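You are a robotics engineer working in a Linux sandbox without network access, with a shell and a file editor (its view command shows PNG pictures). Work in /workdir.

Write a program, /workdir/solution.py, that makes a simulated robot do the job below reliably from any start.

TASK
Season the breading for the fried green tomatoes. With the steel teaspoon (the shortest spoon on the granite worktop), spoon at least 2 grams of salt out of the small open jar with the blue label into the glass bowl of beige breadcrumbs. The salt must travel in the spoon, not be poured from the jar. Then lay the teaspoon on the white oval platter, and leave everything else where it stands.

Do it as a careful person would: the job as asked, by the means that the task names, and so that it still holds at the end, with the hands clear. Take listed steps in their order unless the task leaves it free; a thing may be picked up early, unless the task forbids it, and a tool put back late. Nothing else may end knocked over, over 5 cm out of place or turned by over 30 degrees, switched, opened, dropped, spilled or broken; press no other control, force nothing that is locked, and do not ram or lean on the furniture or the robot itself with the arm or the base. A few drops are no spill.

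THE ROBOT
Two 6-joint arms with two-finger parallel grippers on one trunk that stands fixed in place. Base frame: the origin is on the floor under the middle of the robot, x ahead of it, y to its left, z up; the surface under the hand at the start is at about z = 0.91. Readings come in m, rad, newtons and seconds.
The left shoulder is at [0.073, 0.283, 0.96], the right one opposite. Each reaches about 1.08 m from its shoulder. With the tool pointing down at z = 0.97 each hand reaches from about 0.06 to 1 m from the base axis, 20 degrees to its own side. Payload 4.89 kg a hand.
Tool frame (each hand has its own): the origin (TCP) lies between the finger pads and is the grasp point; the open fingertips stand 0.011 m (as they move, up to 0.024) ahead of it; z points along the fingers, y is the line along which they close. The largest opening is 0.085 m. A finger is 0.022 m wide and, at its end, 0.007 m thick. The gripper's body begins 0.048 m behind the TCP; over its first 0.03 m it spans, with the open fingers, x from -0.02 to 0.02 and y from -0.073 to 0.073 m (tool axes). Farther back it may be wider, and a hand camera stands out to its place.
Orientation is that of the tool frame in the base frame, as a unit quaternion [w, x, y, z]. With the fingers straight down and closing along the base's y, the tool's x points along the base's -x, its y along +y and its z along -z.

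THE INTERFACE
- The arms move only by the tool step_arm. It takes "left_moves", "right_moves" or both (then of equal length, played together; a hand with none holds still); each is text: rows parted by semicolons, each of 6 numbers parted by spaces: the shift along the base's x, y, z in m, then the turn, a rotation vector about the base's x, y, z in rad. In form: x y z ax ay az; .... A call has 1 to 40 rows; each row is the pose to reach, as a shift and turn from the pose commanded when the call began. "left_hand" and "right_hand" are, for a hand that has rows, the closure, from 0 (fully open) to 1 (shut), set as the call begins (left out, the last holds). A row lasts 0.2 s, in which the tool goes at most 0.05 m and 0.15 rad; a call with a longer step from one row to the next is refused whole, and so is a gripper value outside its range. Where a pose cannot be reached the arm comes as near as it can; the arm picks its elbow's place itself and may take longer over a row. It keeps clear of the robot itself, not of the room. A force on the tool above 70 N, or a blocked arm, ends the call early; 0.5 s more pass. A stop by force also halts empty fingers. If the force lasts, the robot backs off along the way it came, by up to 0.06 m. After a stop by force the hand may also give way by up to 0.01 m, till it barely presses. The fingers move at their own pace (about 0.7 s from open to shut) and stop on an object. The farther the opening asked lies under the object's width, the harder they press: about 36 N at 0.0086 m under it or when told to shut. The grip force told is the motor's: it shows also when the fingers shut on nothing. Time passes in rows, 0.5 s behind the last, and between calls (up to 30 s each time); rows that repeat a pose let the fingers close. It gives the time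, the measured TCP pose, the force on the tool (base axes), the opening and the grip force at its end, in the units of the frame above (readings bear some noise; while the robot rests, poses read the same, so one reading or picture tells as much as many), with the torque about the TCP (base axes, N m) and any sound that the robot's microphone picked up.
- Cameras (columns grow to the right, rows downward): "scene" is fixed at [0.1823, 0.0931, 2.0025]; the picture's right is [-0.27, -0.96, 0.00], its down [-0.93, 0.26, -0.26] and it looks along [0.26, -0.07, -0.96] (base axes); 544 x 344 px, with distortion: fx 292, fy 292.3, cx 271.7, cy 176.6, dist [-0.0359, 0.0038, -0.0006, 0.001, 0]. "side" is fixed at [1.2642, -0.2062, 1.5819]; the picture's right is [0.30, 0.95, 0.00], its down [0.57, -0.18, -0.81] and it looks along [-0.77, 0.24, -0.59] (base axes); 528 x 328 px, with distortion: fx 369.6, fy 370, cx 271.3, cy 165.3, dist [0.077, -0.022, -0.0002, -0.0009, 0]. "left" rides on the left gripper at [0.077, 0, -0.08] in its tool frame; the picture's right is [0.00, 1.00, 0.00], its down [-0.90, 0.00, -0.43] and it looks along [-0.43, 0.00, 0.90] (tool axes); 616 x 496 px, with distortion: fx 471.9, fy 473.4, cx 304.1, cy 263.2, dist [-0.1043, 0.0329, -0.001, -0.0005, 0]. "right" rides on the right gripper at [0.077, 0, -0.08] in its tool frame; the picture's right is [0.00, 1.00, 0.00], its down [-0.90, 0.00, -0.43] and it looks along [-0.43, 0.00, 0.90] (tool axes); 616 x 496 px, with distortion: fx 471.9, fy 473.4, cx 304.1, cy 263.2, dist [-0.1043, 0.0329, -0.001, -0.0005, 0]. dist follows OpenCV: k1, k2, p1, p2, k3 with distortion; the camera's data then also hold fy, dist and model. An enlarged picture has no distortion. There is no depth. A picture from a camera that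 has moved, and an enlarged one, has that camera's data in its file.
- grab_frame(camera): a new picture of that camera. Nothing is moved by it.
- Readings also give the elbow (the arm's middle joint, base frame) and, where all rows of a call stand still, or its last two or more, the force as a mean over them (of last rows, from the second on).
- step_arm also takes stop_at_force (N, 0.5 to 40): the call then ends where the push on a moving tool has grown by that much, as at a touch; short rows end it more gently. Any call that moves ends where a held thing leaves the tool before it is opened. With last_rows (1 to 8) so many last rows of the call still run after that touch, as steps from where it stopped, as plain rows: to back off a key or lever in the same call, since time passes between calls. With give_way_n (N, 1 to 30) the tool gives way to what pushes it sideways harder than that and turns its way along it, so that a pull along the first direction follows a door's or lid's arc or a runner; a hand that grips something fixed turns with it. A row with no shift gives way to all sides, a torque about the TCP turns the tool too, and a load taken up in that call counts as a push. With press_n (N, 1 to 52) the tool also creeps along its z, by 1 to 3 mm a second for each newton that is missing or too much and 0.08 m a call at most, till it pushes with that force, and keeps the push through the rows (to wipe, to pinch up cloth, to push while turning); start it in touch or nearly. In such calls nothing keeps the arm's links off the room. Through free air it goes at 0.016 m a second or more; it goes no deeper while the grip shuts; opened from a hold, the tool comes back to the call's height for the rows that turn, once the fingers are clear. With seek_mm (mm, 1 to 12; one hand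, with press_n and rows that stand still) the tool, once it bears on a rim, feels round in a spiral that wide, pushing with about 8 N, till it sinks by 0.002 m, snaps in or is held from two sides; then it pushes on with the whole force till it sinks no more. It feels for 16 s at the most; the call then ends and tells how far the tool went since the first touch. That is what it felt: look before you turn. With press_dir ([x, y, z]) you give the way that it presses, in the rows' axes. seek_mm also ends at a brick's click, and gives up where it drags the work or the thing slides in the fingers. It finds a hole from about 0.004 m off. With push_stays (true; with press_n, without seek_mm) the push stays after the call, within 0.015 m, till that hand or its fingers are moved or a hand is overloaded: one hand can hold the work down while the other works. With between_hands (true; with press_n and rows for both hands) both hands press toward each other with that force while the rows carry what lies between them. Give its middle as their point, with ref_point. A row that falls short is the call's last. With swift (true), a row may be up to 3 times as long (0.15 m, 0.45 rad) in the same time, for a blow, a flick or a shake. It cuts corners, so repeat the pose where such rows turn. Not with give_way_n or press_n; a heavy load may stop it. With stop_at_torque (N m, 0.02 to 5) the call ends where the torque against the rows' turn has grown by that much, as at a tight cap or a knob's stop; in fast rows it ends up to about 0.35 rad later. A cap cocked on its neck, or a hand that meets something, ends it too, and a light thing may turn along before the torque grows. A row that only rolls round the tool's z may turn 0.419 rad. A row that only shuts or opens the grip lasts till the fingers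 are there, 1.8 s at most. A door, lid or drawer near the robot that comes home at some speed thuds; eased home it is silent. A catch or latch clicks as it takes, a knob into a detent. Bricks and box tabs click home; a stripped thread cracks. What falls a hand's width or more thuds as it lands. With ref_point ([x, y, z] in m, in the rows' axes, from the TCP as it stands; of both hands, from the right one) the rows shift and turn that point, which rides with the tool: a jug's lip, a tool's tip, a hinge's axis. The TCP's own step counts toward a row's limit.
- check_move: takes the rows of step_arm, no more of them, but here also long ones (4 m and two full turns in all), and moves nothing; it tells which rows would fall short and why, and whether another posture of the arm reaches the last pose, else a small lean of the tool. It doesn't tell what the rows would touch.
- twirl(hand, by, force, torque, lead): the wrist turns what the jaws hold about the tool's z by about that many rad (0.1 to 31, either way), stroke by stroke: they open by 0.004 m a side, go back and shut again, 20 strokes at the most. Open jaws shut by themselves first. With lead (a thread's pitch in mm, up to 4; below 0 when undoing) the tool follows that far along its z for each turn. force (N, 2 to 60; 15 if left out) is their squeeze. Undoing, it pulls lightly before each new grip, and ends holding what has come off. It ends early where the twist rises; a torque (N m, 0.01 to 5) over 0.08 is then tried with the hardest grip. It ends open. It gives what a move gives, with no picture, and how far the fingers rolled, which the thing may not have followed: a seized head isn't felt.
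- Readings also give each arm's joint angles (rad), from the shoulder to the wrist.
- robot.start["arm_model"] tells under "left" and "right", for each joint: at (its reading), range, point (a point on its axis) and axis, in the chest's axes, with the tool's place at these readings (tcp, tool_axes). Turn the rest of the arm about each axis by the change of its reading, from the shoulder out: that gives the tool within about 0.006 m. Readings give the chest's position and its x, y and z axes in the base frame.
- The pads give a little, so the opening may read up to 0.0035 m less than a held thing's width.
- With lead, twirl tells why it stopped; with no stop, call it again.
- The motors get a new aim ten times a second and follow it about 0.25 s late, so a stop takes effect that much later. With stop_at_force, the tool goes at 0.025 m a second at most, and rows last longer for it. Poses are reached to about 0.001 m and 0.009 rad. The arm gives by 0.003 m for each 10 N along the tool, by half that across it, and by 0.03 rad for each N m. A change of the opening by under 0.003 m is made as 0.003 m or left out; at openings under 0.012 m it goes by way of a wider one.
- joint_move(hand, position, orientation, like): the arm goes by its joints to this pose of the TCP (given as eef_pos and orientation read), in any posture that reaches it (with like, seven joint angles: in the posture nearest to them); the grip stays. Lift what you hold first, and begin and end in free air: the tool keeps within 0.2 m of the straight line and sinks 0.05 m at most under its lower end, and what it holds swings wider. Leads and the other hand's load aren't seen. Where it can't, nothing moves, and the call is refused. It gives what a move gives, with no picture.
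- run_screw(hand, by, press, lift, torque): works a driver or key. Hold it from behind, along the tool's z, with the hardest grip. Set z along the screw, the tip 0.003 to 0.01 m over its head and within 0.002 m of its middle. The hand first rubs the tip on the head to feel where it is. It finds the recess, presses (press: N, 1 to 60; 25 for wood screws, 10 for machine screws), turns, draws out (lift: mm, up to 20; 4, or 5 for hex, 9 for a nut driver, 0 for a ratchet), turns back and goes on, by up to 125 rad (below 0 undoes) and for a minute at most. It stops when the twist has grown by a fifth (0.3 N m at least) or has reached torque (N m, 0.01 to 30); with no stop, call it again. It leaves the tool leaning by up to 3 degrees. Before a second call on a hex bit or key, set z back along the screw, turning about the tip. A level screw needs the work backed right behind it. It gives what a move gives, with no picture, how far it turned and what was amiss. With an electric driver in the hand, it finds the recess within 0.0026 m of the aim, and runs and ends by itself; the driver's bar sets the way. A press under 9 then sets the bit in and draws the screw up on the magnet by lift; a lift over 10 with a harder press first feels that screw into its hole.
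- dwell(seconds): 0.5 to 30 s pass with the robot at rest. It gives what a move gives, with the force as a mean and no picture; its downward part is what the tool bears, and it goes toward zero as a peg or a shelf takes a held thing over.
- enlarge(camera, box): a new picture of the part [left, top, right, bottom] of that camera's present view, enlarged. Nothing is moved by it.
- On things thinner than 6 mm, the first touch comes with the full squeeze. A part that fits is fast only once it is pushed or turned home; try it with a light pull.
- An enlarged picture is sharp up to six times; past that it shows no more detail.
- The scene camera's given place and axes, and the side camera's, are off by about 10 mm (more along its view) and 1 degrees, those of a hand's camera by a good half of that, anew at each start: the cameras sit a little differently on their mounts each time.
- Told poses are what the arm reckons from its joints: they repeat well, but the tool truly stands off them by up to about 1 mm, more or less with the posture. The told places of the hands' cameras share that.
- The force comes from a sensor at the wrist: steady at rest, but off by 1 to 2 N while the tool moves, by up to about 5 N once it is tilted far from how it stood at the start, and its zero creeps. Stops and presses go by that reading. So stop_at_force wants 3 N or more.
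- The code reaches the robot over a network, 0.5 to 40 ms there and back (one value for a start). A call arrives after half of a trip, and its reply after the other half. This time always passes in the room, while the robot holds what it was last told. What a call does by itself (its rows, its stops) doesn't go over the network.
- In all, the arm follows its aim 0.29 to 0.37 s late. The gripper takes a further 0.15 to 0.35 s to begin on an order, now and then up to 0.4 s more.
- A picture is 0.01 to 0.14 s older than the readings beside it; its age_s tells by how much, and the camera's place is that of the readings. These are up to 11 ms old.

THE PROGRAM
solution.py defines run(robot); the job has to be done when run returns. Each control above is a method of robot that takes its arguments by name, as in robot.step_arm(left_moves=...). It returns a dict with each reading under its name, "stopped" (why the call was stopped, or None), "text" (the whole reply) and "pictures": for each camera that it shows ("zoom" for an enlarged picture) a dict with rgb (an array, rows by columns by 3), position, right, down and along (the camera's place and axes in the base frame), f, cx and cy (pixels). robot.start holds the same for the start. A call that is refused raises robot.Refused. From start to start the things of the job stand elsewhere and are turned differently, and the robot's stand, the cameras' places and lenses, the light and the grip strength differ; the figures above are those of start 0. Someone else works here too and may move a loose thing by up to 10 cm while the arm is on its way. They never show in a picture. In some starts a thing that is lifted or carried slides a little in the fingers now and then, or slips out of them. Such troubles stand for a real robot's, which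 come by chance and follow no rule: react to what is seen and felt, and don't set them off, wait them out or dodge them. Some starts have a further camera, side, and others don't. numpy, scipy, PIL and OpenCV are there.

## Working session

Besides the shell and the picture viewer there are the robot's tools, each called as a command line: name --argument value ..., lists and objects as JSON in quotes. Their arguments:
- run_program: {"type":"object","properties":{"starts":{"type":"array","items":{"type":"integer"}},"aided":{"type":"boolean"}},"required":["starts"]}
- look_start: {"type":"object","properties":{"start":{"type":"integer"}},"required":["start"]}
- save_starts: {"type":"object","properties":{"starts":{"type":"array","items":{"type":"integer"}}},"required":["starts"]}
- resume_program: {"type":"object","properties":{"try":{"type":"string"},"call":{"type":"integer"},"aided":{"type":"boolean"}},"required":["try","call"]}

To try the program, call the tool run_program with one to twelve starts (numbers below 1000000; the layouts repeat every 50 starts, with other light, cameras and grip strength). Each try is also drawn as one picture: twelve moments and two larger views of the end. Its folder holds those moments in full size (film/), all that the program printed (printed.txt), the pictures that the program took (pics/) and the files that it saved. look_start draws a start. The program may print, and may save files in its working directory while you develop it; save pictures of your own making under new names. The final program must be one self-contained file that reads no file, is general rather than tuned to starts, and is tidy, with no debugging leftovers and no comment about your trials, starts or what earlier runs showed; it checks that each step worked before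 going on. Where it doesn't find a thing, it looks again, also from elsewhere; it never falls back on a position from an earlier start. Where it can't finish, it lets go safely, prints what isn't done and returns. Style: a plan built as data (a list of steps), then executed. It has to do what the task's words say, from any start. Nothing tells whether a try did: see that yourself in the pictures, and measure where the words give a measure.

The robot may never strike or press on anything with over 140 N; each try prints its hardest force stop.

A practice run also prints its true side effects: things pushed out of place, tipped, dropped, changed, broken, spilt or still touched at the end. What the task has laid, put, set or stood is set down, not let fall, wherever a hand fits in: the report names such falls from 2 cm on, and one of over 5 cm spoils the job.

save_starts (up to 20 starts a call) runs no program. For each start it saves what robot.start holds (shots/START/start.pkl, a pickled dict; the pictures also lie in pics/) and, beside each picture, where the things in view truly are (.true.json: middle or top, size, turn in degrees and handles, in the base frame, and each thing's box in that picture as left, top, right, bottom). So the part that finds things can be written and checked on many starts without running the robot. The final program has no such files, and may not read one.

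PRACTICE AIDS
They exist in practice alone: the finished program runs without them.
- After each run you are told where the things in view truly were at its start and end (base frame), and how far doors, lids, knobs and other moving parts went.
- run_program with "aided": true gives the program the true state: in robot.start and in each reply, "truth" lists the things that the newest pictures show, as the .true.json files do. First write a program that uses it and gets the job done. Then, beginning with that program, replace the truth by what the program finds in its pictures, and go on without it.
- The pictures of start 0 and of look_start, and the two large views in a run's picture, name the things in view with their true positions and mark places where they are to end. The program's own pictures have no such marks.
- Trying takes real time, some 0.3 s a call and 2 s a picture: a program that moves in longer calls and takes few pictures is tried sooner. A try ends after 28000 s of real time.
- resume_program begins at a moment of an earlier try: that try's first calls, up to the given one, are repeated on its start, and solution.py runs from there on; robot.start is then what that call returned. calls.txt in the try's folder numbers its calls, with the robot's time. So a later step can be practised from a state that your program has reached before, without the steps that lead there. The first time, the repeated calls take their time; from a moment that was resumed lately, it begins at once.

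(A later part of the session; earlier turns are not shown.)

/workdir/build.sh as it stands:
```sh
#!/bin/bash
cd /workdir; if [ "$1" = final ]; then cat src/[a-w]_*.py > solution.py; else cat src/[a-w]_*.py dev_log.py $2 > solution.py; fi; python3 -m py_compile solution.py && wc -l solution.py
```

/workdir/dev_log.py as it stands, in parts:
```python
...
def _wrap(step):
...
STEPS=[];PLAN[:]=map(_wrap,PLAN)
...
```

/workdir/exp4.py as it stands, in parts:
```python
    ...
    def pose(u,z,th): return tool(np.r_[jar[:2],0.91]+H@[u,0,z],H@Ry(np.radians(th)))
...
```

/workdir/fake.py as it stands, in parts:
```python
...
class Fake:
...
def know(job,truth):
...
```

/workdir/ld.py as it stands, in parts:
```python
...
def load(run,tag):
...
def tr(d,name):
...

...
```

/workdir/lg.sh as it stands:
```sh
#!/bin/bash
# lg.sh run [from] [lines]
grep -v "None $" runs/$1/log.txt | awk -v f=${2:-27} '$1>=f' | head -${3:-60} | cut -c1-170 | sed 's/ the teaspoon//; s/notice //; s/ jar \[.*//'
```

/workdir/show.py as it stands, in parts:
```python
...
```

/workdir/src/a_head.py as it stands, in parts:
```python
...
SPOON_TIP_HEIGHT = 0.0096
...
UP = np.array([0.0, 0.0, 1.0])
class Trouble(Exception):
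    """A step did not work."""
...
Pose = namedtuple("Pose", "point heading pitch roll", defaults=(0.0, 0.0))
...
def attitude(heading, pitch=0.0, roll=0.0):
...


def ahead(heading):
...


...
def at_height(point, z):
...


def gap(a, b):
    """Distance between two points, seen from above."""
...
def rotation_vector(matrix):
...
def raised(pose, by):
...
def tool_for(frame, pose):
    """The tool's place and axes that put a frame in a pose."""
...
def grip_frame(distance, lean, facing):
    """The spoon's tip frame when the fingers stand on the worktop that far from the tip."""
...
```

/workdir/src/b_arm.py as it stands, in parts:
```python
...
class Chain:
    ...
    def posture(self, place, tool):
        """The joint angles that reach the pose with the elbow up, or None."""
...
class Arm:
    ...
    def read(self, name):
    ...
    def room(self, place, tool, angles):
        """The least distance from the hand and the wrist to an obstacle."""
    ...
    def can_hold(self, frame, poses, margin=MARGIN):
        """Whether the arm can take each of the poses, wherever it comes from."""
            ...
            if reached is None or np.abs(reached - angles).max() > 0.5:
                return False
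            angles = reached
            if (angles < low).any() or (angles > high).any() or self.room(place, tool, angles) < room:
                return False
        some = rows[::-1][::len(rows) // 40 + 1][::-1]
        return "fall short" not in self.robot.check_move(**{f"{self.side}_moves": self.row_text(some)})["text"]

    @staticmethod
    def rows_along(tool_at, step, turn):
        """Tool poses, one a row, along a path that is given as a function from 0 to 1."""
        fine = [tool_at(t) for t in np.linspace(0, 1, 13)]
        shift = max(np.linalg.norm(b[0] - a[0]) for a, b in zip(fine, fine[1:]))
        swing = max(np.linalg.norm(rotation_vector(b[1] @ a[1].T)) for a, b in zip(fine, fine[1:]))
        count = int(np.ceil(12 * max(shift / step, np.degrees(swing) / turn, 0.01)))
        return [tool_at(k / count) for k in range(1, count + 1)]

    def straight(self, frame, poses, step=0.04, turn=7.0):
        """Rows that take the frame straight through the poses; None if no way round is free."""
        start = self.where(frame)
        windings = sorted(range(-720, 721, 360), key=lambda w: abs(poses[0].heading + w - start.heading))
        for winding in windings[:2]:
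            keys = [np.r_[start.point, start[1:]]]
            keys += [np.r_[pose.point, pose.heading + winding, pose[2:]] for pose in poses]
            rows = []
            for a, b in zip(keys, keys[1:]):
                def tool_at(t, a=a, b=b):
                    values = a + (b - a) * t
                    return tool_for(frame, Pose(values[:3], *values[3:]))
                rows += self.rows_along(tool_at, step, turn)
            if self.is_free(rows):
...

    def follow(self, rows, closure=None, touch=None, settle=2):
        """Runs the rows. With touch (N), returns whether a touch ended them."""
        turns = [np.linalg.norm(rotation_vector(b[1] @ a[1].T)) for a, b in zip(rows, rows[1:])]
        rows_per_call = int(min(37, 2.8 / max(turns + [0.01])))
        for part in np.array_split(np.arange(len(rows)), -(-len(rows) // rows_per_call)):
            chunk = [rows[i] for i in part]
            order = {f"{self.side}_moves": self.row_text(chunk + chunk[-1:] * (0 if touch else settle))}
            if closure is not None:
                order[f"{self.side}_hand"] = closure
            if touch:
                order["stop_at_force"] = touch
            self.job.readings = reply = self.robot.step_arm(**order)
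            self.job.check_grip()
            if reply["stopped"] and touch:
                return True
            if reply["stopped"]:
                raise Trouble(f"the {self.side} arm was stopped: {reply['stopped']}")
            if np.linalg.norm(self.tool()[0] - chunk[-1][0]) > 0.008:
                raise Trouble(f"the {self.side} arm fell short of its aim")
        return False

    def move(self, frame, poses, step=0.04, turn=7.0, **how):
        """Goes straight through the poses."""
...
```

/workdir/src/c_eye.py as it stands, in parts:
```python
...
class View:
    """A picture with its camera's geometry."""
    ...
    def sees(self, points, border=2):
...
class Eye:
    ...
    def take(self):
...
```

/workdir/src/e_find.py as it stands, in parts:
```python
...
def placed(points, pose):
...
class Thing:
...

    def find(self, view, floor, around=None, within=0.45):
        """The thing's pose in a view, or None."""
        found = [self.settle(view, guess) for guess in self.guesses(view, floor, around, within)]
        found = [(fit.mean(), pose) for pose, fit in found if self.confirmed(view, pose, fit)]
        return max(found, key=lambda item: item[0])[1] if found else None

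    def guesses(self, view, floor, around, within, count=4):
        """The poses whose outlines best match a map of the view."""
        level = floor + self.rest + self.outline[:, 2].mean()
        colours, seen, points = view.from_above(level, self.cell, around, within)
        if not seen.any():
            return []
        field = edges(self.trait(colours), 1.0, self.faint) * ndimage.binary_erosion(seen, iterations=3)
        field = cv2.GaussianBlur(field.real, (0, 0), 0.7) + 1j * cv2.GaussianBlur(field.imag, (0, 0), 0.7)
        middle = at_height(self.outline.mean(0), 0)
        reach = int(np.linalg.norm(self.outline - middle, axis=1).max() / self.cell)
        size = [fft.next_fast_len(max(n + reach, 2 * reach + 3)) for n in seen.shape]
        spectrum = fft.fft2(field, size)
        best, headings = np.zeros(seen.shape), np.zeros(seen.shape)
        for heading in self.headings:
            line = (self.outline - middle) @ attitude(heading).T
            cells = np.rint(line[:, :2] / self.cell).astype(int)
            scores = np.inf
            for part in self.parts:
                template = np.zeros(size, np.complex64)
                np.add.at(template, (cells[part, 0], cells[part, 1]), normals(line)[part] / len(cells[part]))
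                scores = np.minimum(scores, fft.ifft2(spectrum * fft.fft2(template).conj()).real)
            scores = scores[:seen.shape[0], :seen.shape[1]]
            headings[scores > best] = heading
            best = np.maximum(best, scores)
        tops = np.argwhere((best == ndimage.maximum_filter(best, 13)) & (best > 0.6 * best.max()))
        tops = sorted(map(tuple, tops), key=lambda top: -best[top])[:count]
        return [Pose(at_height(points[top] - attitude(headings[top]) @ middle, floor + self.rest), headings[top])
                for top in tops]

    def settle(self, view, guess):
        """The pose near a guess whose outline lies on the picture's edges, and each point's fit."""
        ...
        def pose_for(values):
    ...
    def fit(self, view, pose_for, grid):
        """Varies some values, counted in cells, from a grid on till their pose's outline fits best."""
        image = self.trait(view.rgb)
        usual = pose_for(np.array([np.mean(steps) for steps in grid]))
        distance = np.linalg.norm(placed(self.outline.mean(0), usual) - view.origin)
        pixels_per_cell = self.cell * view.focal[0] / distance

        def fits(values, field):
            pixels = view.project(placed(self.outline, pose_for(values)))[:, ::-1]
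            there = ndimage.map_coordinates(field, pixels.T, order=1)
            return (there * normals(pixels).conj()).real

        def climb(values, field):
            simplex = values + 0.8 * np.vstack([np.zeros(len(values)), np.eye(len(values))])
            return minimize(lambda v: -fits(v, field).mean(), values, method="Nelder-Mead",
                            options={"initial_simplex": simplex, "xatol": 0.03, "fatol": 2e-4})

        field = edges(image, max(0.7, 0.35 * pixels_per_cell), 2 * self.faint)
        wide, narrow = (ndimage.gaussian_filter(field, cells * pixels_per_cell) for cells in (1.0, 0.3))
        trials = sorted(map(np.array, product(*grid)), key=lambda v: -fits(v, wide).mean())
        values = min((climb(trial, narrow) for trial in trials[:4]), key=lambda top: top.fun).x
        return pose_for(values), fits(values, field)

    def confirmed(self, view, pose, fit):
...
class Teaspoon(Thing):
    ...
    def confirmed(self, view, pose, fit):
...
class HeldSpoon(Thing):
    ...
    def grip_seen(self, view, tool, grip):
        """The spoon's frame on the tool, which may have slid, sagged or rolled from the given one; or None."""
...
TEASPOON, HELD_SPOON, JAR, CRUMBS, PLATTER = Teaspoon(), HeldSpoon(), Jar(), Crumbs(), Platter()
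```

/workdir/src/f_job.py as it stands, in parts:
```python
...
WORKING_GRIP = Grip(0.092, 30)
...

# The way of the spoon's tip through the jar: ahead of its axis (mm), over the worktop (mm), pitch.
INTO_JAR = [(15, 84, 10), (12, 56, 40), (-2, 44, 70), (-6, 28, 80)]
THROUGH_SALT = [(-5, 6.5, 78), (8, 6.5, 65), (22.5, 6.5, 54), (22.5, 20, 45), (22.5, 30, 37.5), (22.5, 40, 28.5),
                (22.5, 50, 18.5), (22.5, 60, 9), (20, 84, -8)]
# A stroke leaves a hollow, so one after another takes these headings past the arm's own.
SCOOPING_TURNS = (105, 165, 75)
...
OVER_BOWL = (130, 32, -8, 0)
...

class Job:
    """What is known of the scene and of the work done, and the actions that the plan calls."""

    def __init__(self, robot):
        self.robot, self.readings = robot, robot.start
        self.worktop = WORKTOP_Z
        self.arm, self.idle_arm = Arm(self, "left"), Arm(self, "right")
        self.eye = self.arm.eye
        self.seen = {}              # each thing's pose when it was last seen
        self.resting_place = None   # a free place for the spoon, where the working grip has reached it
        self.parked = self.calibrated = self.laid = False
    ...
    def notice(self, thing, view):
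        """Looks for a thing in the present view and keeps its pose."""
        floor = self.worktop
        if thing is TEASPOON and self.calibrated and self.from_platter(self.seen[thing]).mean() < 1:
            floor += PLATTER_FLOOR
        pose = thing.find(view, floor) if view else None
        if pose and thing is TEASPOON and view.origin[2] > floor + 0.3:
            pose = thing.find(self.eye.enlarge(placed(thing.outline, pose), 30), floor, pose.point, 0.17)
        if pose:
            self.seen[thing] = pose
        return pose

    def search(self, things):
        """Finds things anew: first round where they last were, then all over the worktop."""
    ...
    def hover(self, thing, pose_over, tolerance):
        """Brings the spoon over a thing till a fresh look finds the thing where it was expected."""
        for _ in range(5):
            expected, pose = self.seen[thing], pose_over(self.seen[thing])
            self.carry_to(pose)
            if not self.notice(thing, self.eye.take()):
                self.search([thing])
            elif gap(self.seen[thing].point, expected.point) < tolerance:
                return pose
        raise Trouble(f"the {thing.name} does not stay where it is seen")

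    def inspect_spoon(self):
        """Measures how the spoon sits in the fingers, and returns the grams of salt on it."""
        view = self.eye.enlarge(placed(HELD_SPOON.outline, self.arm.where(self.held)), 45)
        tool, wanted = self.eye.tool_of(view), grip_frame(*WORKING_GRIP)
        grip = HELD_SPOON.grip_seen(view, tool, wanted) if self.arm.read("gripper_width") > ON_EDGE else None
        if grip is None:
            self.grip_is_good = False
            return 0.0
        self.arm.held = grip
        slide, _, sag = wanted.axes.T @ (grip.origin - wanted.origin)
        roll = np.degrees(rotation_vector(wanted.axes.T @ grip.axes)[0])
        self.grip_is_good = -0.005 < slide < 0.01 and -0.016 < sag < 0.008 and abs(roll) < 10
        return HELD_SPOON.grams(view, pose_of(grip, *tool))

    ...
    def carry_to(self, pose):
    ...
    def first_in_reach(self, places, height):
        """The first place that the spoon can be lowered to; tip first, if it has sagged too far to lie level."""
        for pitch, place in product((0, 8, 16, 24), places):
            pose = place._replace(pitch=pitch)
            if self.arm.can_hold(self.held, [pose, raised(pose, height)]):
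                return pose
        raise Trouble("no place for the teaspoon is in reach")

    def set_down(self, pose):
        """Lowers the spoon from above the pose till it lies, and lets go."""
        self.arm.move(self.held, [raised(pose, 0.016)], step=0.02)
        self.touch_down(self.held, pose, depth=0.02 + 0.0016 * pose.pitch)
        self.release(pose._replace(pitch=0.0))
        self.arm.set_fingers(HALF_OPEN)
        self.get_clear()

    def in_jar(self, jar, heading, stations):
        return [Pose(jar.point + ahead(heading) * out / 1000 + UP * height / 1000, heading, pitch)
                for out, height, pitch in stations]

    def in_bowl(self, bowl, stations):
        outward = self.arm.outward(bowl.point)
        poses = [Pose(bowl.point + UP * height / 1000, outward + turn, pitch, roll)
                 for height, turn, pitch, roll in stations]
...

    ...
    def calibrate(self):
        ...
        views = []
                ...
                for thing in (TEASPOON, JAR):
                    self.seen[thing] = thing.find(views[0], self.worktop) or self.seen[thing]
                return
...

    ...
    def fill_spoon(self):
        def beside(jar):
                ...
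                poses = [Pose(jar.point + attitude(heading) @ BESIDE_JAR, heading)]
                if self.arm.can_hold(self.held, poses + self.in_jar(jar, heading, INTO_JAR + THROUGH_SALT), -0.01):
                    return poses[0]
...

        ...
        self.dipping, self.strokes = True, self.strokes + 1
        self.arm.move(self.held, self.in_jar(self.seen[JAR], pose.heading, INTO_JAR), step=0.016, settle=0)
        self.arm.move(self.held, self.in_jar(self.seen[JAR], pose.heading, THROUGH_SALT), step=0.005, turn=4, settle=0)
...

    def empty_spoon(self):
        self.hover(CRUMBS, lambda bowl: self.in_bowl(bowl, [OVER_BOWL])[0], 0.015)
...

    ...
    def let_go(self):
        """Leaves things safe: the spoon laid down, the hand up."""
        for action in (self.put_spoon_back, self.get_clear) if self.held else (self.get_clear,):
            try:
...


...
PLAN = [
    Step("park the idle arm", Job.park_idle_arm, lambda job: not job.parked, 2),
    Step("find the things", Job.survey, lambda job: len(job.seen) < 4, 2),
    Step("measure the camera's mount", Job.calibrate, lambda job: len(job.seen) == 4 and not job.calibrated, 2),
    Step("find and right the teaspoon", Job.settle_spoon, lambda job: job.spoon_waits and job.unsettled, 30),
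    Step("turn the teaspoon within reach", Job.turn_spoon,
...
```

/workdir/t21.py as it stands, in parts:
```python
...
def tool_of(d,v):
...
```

View /workdir/v/a.png

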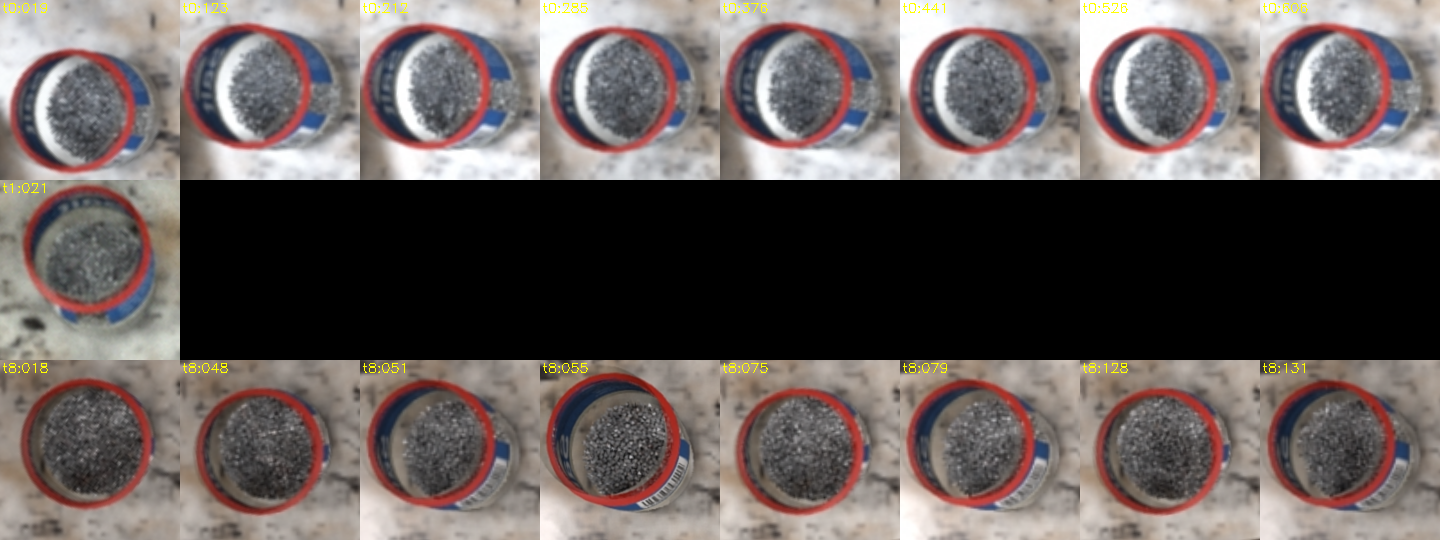

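View /workdir/v/b.png

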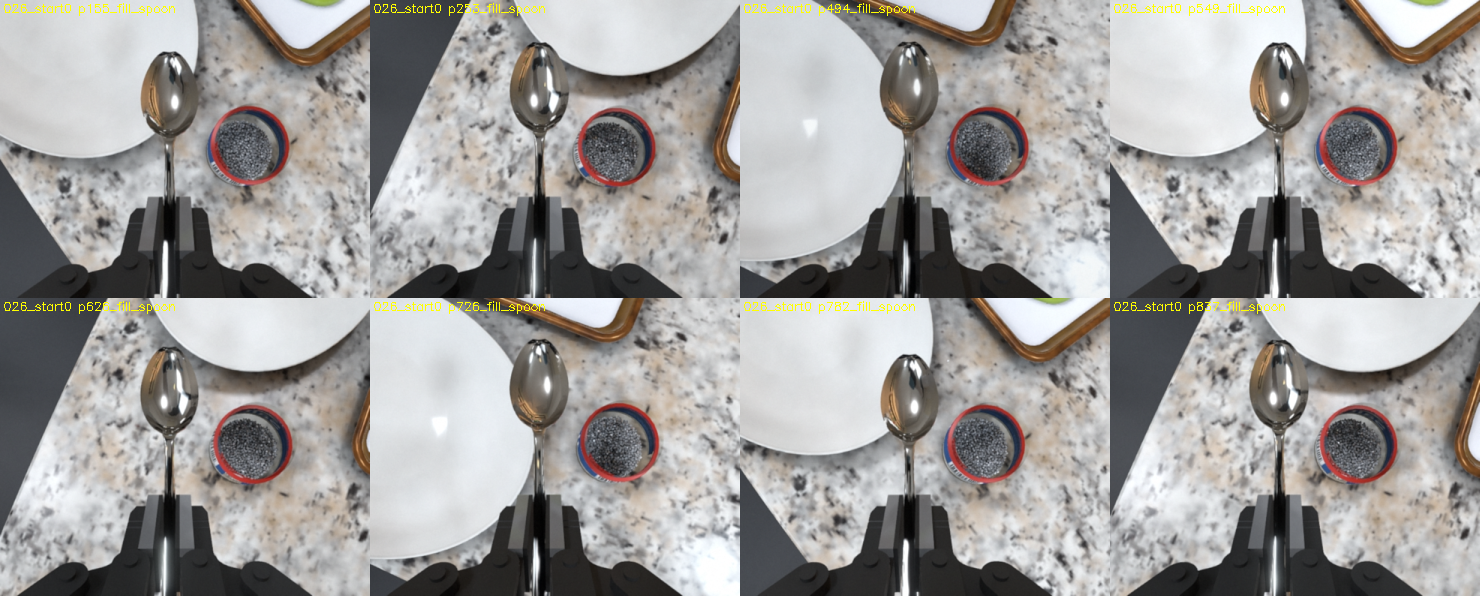

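```bash
cd /workdir && grep -E "held|!!|teaspoon None|== take" runs/026_start27/log.txt | cut -c1-110 | head -24; grep -B4 '!!.*not to be seen' runs/026_start8/log.txt | cut -c1-120; cat > t33.py <<'E'
exec(open('/workdir/fake.py').read())
job=Job(Fake(11));d=pickle.load(open(glob.glob('runs/026_start11/p070*')[0],'rb'));know(job,d['truth'])
v=View(d['pic'],d['mount'],d['balance']);tool=job.eye.tool_of(v);job.arm.held=HELD_SPOON.grip_seen(v,tool,grip_frame(*WORKING_GRIP))
P=Pose(np.array([0.312,-0.164,0.9196]),273)
for pitch in (0,8,16):
  for dz in (0.125,0.016,0,-0.02):
    pl,tl=tool_for(job.held,raised(P._replace(pitch=pitch),dz));q=job.arm.chain.posture(pl,tl);print(pitch,dz,q,q is not None and job.arm.room(pl,tl,q))
E
python3 t33.py
```

```text
7 notice teaspoon None 
11 notice teaspoon None 
28 == take the teaspoon t=46
34 notice teaspoon None 
34 !! Trouble('the teaspoon is not to be seen where it was')
39 notice teaspoon None 
43 == take the teaspoon t=71
59 held [ 5.9 -0.4 -1.8] score 0.82 g 0.00 w 0.0076 26.6 err [-0.6  0.5 -2. ] tilt 1 vs 2.2 jar [0.432, 0.058,
64 held [ 5.9 -0.3 -4.2] score 0.76 g 0.00 w 0.0076 26.9 err [-0.7  0.7 -1.6] tilt 2 vs 1.7 jar [0.432, 0.058,
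71 held [ 3.9 -0.4 -7.6] score 0.58 g 2.40 w 0.0076 27.1 err [-0.2  0.9 -1.6] tilt 9 vs -6.2 jar [0.433, 0.059
75 held [ 3.8 -0.3 -7.8] score 0.66 g 2.25 w 0.0076 26.3 err [-0.4  0.6 -1.8] tilt 10 vs -7.6 jar [0.433, 0.05
80 held [  0.9  -0.4 -13. ] score 0.82 g 0.00 w 0.0072 26.5 err [-0.2  1.1 -2.3] tilt 7 vs -4.8 jar [0.433, 0.
84 held [ -7.5  -0.6 -22.6] score 0.79 g 0.31 w 0.0068 26.7 err [ 0.4  1.1 -2.1] tilt 4 vs 6.5 jar [0.433, 0.0
84 !! Trouble('the teaspoon has shifted in the fingers')
96 notice teaspoon None 
100 == take the teaspoon t=159
116 held [ 0.2 -1.4 -2.5] score 0.81 g 0.00 w 0.0072 26.4 err [-0.7  0.6 -0.6] tilt 1 vs 1.6 jar [0.433, 0.059
120 held [ 0.1 -0.7 -4.4] score 0.86 g 0.31 w 0.0072 26.8 err [-0.8  1.3 -0.4] tilt 4 vs 1.4 jar [0.433, 0.059
127 held [-0.  -0.8 -6.2] score 0.60 g 2.40 w 0.0072 26.5 err [-1.2  0.9 -0.5] tilt 10 vs -6.7 jar [0.433, 0.0
131 held [-0.1 -0.5 -5.9] score 0.67 g 1.63 w 0.0072 26.5 err [-1.2  0.5 -0.9] tilt 11 vs -8.2 jar [0.433, 0.0
136 held [-3.6 -0.4 -8. ] score 0.86 g 0.00 w 0.0072 26.5 err [-0.5  0.9 -1. ] tilt 9 vs -7.1 jar [0.433, 0.05
140 held [ -8.3  -0.5 -12.8] score 0.91 g 0.00 w 0.0068 26.6 err [-0.2  0.6 -0.5] tilt 2 vs 3.0 jar [0.433, 0.
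67 notice salt jar ([0.433, 0.014, 0.91], 0) [0.1, 1.0]
67 notice teaspoon ([0.454, -0.064, 0.92], -1) [0.7, 0.2, 0.1, 'tilt', 0, -3]
70 notice salt jar ([0.433, 0.014, 0.91], 0) [-0.4, 0.6]
70 notice teaspoon None 
70 !! Trouble('the teaspoon is not to be seen where it was')
0 0.125 [ 0.6248 -0.1024  2.1736  2.5795  1.0382  2.3878] 0.07278047923829689
0 0.016 [0.6246 0.105  2.3261 2.9391 1.0381 2.3875] 0.010028495854896666
0 0 [0.6247 0.1453 2.3406 2.9941 1.0382 2.3877] 0.007543411576469317
0 -0.02 [0.6247 0.1991 2.3574 3.0648 1.0382 2.3877] -0.00972751703971566
8 0.125 [ 0.6818 -0.0928  2.05    2.3764  1.1587  2.3915] 0.07425760753857032
8 0.016 [0.6818 0.0665 2.2213 2.7071 1.1587 2.3915] 0.023716826925070045
8 0 [0.6818 0.0988 2.2406 2.7586 1.1587 2.3916] 0.016419175667713615
8 -0.02 [0.6818 0.1424 2.2623 2.8239 1.1587 2.3916] 0.008192029825783154
16 0.125 [ 0.7394 -0.0558  1.9171  2.1901  1.2737  2.4093] 0.08515413891963597
16 0.016 [0.7394 0.0663 2.1035 2.4986 1.2737 2.4093] 0.040927795301700265
16 0 [0.7394 0.092  2.1255 2.5463 1.2737 2.4093] 0.025356530613889906
16 -0.02 [0.7394 0.127  2.1511 2.6069 1.2737 2.4093] 0.025356530613889906
```

```bash
cd /workdir && ./lg.sh 026_start27 28 14; python3 show.py a.png 3 0.75 026_start27:31,34,49 026_start8:67,70 026_start27:39
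```

```text
28 == take t=46
31 teaspoon ([0.307, -0.148, 0.92], 269) [0.9, -0.5, -0.3, 'tilt', 0, -2]
34 !! Trouble('the teaspoon is not to be seen where it was')
34 == find and right t=60
43 teaspoon ([0.308, -0.147, 0.92], 269) [1.0, 0.6, 0.2, 'tilt', 0, 3]
43 == take t=71
46 teaspoon ([0.307, -0.148, 0.92], 269) [0.9, -0.3, -0.2, 'tilt', 0, -2]
49 teaspoon ([0.306, -0.142, 0.92], 268) [0.8, 5.5, -1.4, 'tilt', 0, -15]
59 held [ 5.9 -0.4 -1.8] score 0.82 g 0.00 w 0.0076 26.6 err [-0.6  0.5 -2. ] tilt 1 vs 2.2
59 == fill with salt t=93
63 salt jar ([0.433, 0.059, 0.91], 0) [1.0, 0.7]
64 held [ 5.9 -0.3 -4.2] score 0.76 g 0.00 w 0.0076 26.9 err [-0.7  0.7 -1.6] tilt 2 vs 1.7
71 held [ 3.9 -0.4 -7.6] score 0.58 g 2.40 w 0.0076 27.1 err [-0.2  0.9 -1.6] tilt 9 vs -6.2
71 == empty over the breadcrumbs t=115
```

View /workdir/v/a.png

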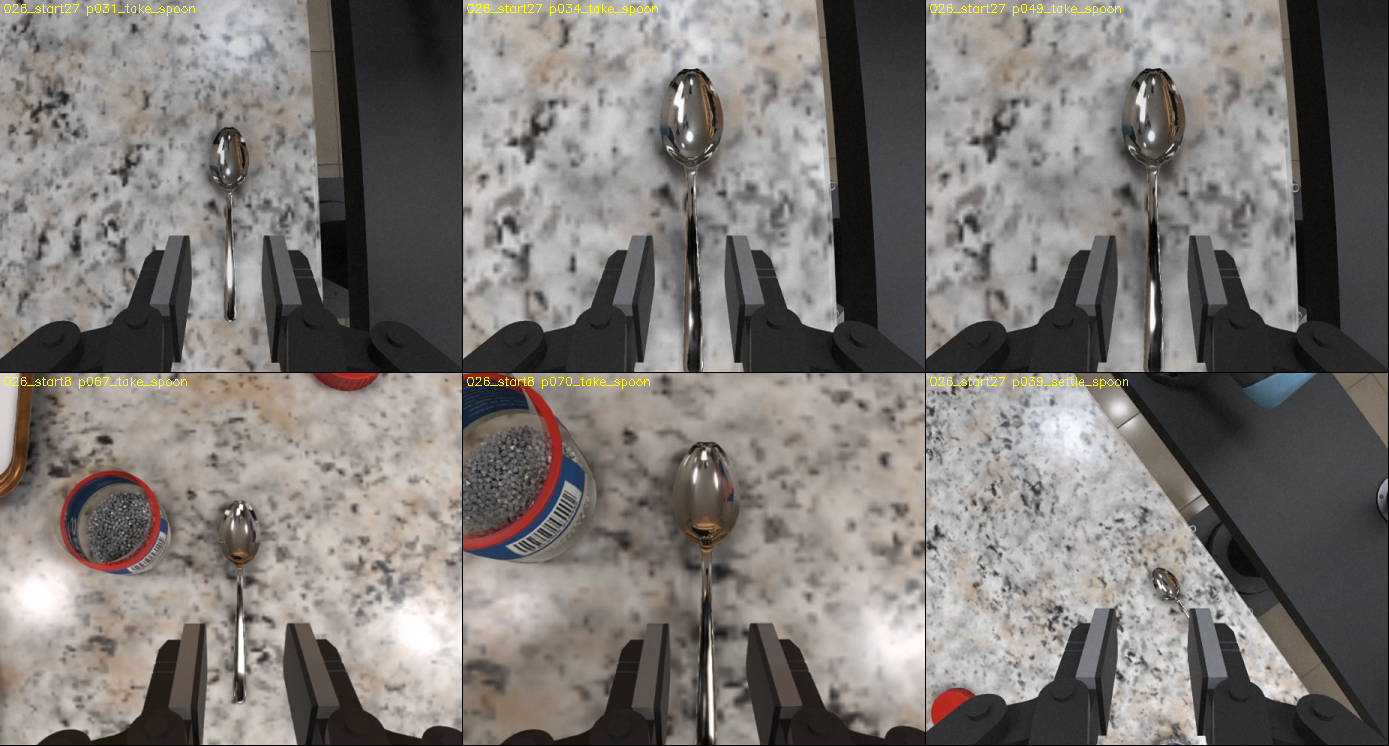

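```bash
cd /workdir && python3 - <<'E'
p='src/e_find.py';s=open(p).read()
old=s[s.index("    def find(self"):s.index("    def guesses")]
new='''    def find(self, view, floor, last=None, within=None):
        """The thing's pose in a view, or None. With a reach given, only that near its last pose is searched."""
        guesses = self.guesses(view, floor, *((last.point, within) if within else (None, 0.45)))
        if last and view.sees(placed(self.outline, last)).any():
            guesses.append(Pose(at_height(last.point, floor + self.rest), last.heading))
        found = [self.settle(view, guess) for guess in guesses]
        found = [(fit.mean(), pose) for pose, fit in found if self.confirmed(view, pose, fit)]
        return max(found, key=lambda item: item[0])[1] if found else None

'''
s=s.replace(old,new);open(p,'w').write(s)
p='src/f_job.py';s=open(p).read()
s=s.replace("pose = thing.find(view, floor) if view else None","pose = thing.find(view, floor, self.seen.get(thing)) if view else None")
s=s.replace("floor, pose.point, 0.17)","floor, pose, within=0.17)")
s=s.replace("thing.find(views[0], self.worktop) or","thing.find(views[0], self.worktop, self.seen[thing]) or")
open(p,'w').write(s)
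E
cat > t34.py <<'E'
exec(open('/workdir/ld.py').read())
res=[]
for run in sys.argv[1:]:
  for d in load(run,'take_spoon'):
    v=View(d['pic'],d['mount'],d['balance']);t=tr(d,'teaspoon')
    if v.origin[2]>1.09 or t['centre'][2]>0.92:continue
    T=Pose(at_height(t['centre'],d['worktop']+SPOON_TIP_HEIGHT)+0.07*ahead(t['yaw']),t['yaw'])
    if not v.sees(T.point):continue
    o=[]
    for last in (None,T._replace(point=T.point+[0.001,-0.001,0])):
        g=TEASPOON.guesses(v,d['worktop'],None,0.45) if last is None else [last]
        f=[TEASPOON.settle(v,x) for x in g];p,fit=max(f,key=lambda x:x[1].mean())
        o.append('%.2f %s %s'%(fit.mean(),'ok' if TEASPOON.confirmed(v,p,fit) else 'NO',np.round(attitude(T.heading).T@(p.point-T.point)*1000,1)[:2]))
    print(d['file'][-32:-15],*o,sep=' | ')
E
python3 t34.py 026_start27 026_start8 026_start1 026_start14 026_start24 025_start22 025_start21
```

```text
/026_start27/p034 | 0.46 NO [-7.7  2.1] | 0.63 ok [0.7 0.4]
/026_start27/p049 | 0.50 ok [-5.5 -1. ] | 0.63 ok [0.8 0.2]
/026_start27/p106 | 0.63 ok [0.7 0.8] | 0.63 ok [0.9 0.9]
s/026_start8/p034 | 0.55 ok [0.5 0.6] | 0.55 ok [0.5 0.6]
s/026_start8/p070 | 0.44 NO [1.5 3.6] | 0.44 NO [1.5 3.6]
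s/026_start8/p086 | 0.55 ok [0.7 0.2] | 0.46 ok [1.4 3.7]
s/026_start8/p138 | 0.54 ok [0.9 0.2] | 0.54 ok [0.9 0.2]
s/026_start8/p190 | 0.54 ok [0.4 1.7] | 0.43 NO [0.9 5. ]
s/026_start1/p036 | 0.62 ok [ 0.7 -0.7] | 0.62 ok [ 0.7 -0.7]
s/026_start1/p087 | 0.60 ok [ 0.2 -0.4] | 0.59 ok [ 0.2 -0.4]
s/026_start1/p138 | 0.63 ok [ 0.2 -0.7] | 0.62 ok [ 0.2 -0.7]
s/026_start1/p173 | 0.62 ok [ 1.  -0.4] | 0.61 ok [ 0.8 -0.5]
s/026_start1/p224 | 0.64 ok [ 0.3 -0.8] | 0.64 ok [ 0.3 -0.8]
s/026_start1/p275 | 0.62 ok [ 0.1 -0.8] | 0.62 ok [ 0.1 -0.8]
/026_start14/p036 | 0.64 ok [ 0.3 -0.2] | 0.64 ok [ 0.3 -0.2]
/026_start14/p085 | 0.65 ok [ 0.1 -0.4] | 0.65 ok [ 0.1 -0.4]
/026_start14/p134 | 0.63 ok [ 0.1 -0.6] | 0.64 ok [ 0.2 -0.6]
/026_start14/p180 | 0.64 ok [-0.  -0.8] | 0.64 ok [-0.  -0.8]
/026_start14/p229 | 0.65 ok [-0.3 -0.2] | 0.65 ok [-0.3 -0.2]
/026_start14/p251 | 0.72 ok [ 0.1 -0. ] | 0.72 ok [ 0.1 -0. ]
/026_start14/p300 | 0.65 ok [ 0.  -0.1] | 0.65 ok [ 0.  -0.1]
/026_start24/p035 | 0.66 ok [0.6 1.3] | 0.66 ok [0.6 1.3]
/026_start24/p068 | 0.64 ok [0.3 1.3] | 0.64 ok [0.3 1.3]
/026_start24/p117 | 0.66 ok [ 0.6 -0.2] | 0.66 ok [ 0.6 -0.2]
/025_start22/p060 | 0.72 ok [ 0.6 -0.2] | 0.72 ok [ 0.7 -0.2]
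/025_start21/p033 | 0.71 ok [-0.7 -0.1] | 0.72 ok [-0.5 -0.1]
```

```bash
cd /workdir && python3 - <<'E'
p='src/e_find.py';s=open(p).read()
s=s.replace('''        usual = pose_for(np.array([np.mean(steps) for steps in grid]))
        distance = np.linalg.norm(placed(self.outline.mean(0), usual) - view.origin)
''','''        usual = np.zeros(len(grid))
        distance = np.linalg.norm(placed(self.outline.mean(0), pose_for(usual)) - view.origin)
''')
s=s.replace('''        trials = sorted(map(np.array, product(*grid)), key=lambda v: -fits(v, wide).mean())
        values = min((climb(trial, narrow) for trial in trials[:4]), key=lambda top: top.fun).x
''','''        trials = [usual]
        for blurred in (wide, narrow):
            trials += sorted(map(np.array, product(*grid)), key=lambda v: -fits(v, blurred).mean())[:3]
        values = min((climb(trial, narrow) for trial in trials), key=lambda top: top.fun).x
''')
open(p,'w').write(s)
E
time python3 t34.py 026_start27 026_start8; python3 t21.py 026_start27 | cut -c1-120
```

```text
/026_start27/p034 | 0.47 ok [-7.  -0.6] | 0.63 ok [0.7 0.4]
/026_start27/p049 | 0.50 ok [-5.5 -1. ] | 0.63 ok [0.8 0.2]
/026_start27/p106 | 0.63 ok [0.7 0.8] | 0.63 ok [0.7 0.8]
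s/026_start8/p034 | 0.55 ok [0.5 0.6] | 0.55 ok [0.5 0.6]
s/026_start8/p070 | 0.44 NO [1.5 3.6] | 0.51 ok [0.5 0.1]
s/026_start8/p086 | 0.46 ok [1.4 3.7] | 0.55 ok [0.7 0.2]
s/026_start8/p138 | 0.54 ok [0.9 0.2] | 0.54 ok [0.9 0.2]
s/026_start8/p190 | 0.54 ok [0.4 1.7] | 0.54 ok [0.4 1.7]
_start27/p059_take_spoon 0.83 [ 5.9 -0.4 -1.8] roll -0 err [-0.7 -0.2 -2.2] tilt 1 2 g 0.00 0.8s
_start27/p064_fill_spoon 0.76 [ 5.9 -0.3 -4.1] roll 1 err [-1.1  0.5 -1.7] tilt 2 2 g 0.00 0.7s
_start27/p071_fill_spoon 0.58 [ 3.9 -0.4 -7.7] roll 1 err [-0.7  0.7 -1.7] tilt 9 6 g 2.40 0.7s
start27/p075_empty_spoon 0.67 [ 3.8 -0.3 -7.8] roll 2 err [-0.8  0.2 -1.7] tilt 10 8 g 2.25 0.7s
start27/p080_empty_spoon 0.82 [  0.9  -0.4 -13. ] roll 1 err [-0.9  0.6 -2.4] tilt 7 5 g 0.00 0.7s
_start27/p084_fill_spoon 0.79 [ -7.5  -0.6 -22.5] roll 1 err [ 0.2  1.1 -2.1] tilt 4 7 g 0.31 0.7s
_start27/p116_take_spoon 0.81 [ 0.1 -1.4 -2.5] roll -2 err [-0.4  0.1 -0.7] tilt 1 3 g 0.00 0.7s
_start27/p120_fill_spoon 0.87 [ 0.1 -0.7 -4.4] roll 0 err [-0.6  1.4 -0.4] tilt 4 3 g 0.31 0.7s
_start27/p127_fill_spoon 0.59 [-0.  -0.8 -6.2] roll -1 err [-0.9  0.8 -0.2] tilt 10 7 g 2.40 0.6s
start27/p131_empty_spoon 0.67 [-0.1 -0.5 -5.9] roll 1 err [-1.7  0.2 -1.1] tilt 11 9 g 1.63 0.6s
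start27/p136_empty_spoon 0.86 [-3.5 -0.4 -8. ] roll 2 err [-1.3  0.3 -1.1] tilt 9 7 g 0.00 0.7s
6_start27/p140_lay_spoon 0.91 [ -8.3  -0.5 -12.8] roll 1 err [-0.6  0.5 -0.3] tilt 2 3 g 0.00 0.6s
real	0m15.017s
user	0m14.627s
sys	0m0.428s
```

```bash
cd /workdir && python3 - <<'E'
p='src/b_arm.py';s=open(p).read()
old=s[s.index("    def follow(self"):s.index("            order = {f")]
new='''    @staticmethod
    def in_calls(rows):
        """The rows in parts that are short enough, and turn little enough, for one call each."""
        part = []
        for row in rows:
            if len(part) == 37 or part and np.linalg.norm(rotation_vector(row[1] @ part[0][1].T)) > 2.6:
                yield part
                part = []
            part.append(row)
        yield part

    def follow(self, rows, closure=None, touch=None, settle=2):
        """Runs the rows. With touch (N), returns whether a touch ended them."""
        for chunk in self.in_calls(rows):
'''
s=s.replace(old,new);open(p,'w').write(s)
p='src/f_job.py';s=open(p).read()
old=s[s.index("# The way of the spoon's tip through"):s.index("# A stroke leaves")]
new='''# The way of the spoon's tip through the jar: ahead of its axis (mm), over the worktop (mm), pitch. It goes down
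# to the floor, across it and up the far wall, which keeps the salt on the spoon while that comes level.
STROKE = [(15, 84, 10), (12, 56, 40), (-2, 44, 70), (-6, 28, 80), (-5, 15, 79), (-5, 6.5, 78), (-5, 6.5, 78),
          (8, 6.5, 65), (19, 6.5, 58), (28, 6.5, 54), (28, 6.5, 54), (28, 20, 45), (28, 30, 37.5), (28, 40, 28.5),
          (28, 50, 18.5), (28, 60, 9), (25, 84, -8)]
'''
s=s.replace(old,new)
old=s[s.index("    def in_jar("):s.index("    def in_bowl(")]
new='''    @staticmethod
    def in_jar(jar, heading):
        return [Pose(jar.point + ahead(heading) * out / 1000 + UP * height / 1000, heading, pitch)
                for out, height, pitch in STROKE]

'''
s=s.replace(old,new)
s=s.replace("self.in_jar(jar, heading, INTO_JAR + THROUGH_SALT)","self.in_jar(jar, heading)")
old=s[s.index("        self.arm.move(self.held, self.in_jar(self.seen[JAR], pose.heading, INTO_JAR)"):s.index("    def empty_spoon")]
new='''        stroke = self.in_jar(self.seen[JAR], pose.heading)
        self.arm.move(self.held, stroke + [pose._replace(pitch=stroke[-1].pitch)], step=0.028, turn=8)
        self.dipping, self.loaded = False, True
        self.inspect_spoon()

'''
s=s.replace(old,new)
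old=s[s.index("            expected, pose = self.seen[thing], pose_over"):s.index("    def inspect_spoon")]
new='''            expected, pose = self.seen[thing], pose_over(self.seen[thing])
            self.carry_to(pose)
            in_view = self.notice(thing, self.eye.take())
            if not in_view:
                self.search([thing])
            if gap(self.seen[thing].point, expected.point) < tolerance:
                if not in_view:
                    self.carry_to(pose)
                return pose
        raise Trouble(f"the {thing.name} does not stay where it is seen")

'''
s=s.replace(old,new)
s=s.replace("if self.arm.can_hold(self.held, [pose, raised(pose, height)]):","if self.arm.can_hold(self.held, [raised(pose, by) for by in (-feeling_depth(pose), 0, height)], 0.006):")
s=s.replace("depth=0.02 + 0.0016 * pose.pitch)","depth=feeling_depth(pose))")
s=s.replace('''

class Job:''','''

def feeling_depth(pose):
    """How far under its place a spoon that is set down feels for the surface."""
    return 0.02 + 0.0016 * pose.pitch


class Job:''')
open(p,'w').write(s)
E
cat > exp_dump.py <<'E'


def dump(job):
    job.hover(CRUMBS, lambda bowl: job.in_bowl(bowl, [OVER_BOWL])[0], 0.015);job.robot.tag='bowl';g=job.inspect_spoon()
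    spot=Pose(job.seen[PLATTER].point+[0.08,0.25,0],0)
    for more in (60,90,30,120,0):
        poses=job.in_bowl(spot,[(h,t+more,p,r) for h,t,p,r in [OVER_BOWL,(80,42,20,-20),(50,62,65,-70),(95,42,20,-20),OVER_BOWL]])
        if job.arm.can_hold(job.held,poses):break
    job.carry_to(poses[0]);job.arm.move(job.held,poses[1:3],step=0.02,turn=6,settle=3);job.loaded=False;job.added+=g
    job.arm.move(job.held,poses[3:]);job.inspect_spoon();STEPS[-1]='[%.1f]'%g
PLAN[:]=[_wrap(s._replace(action=dump)) if 'empty' in s.name else s for s in PLAN]
E
sed -i "s/for action in (self.put_spoon_back/for action in (self.put_spoon_back/" src/f_job.py; ./build.sh dev exp_dump.py
```

```text
1258 solution.py
```

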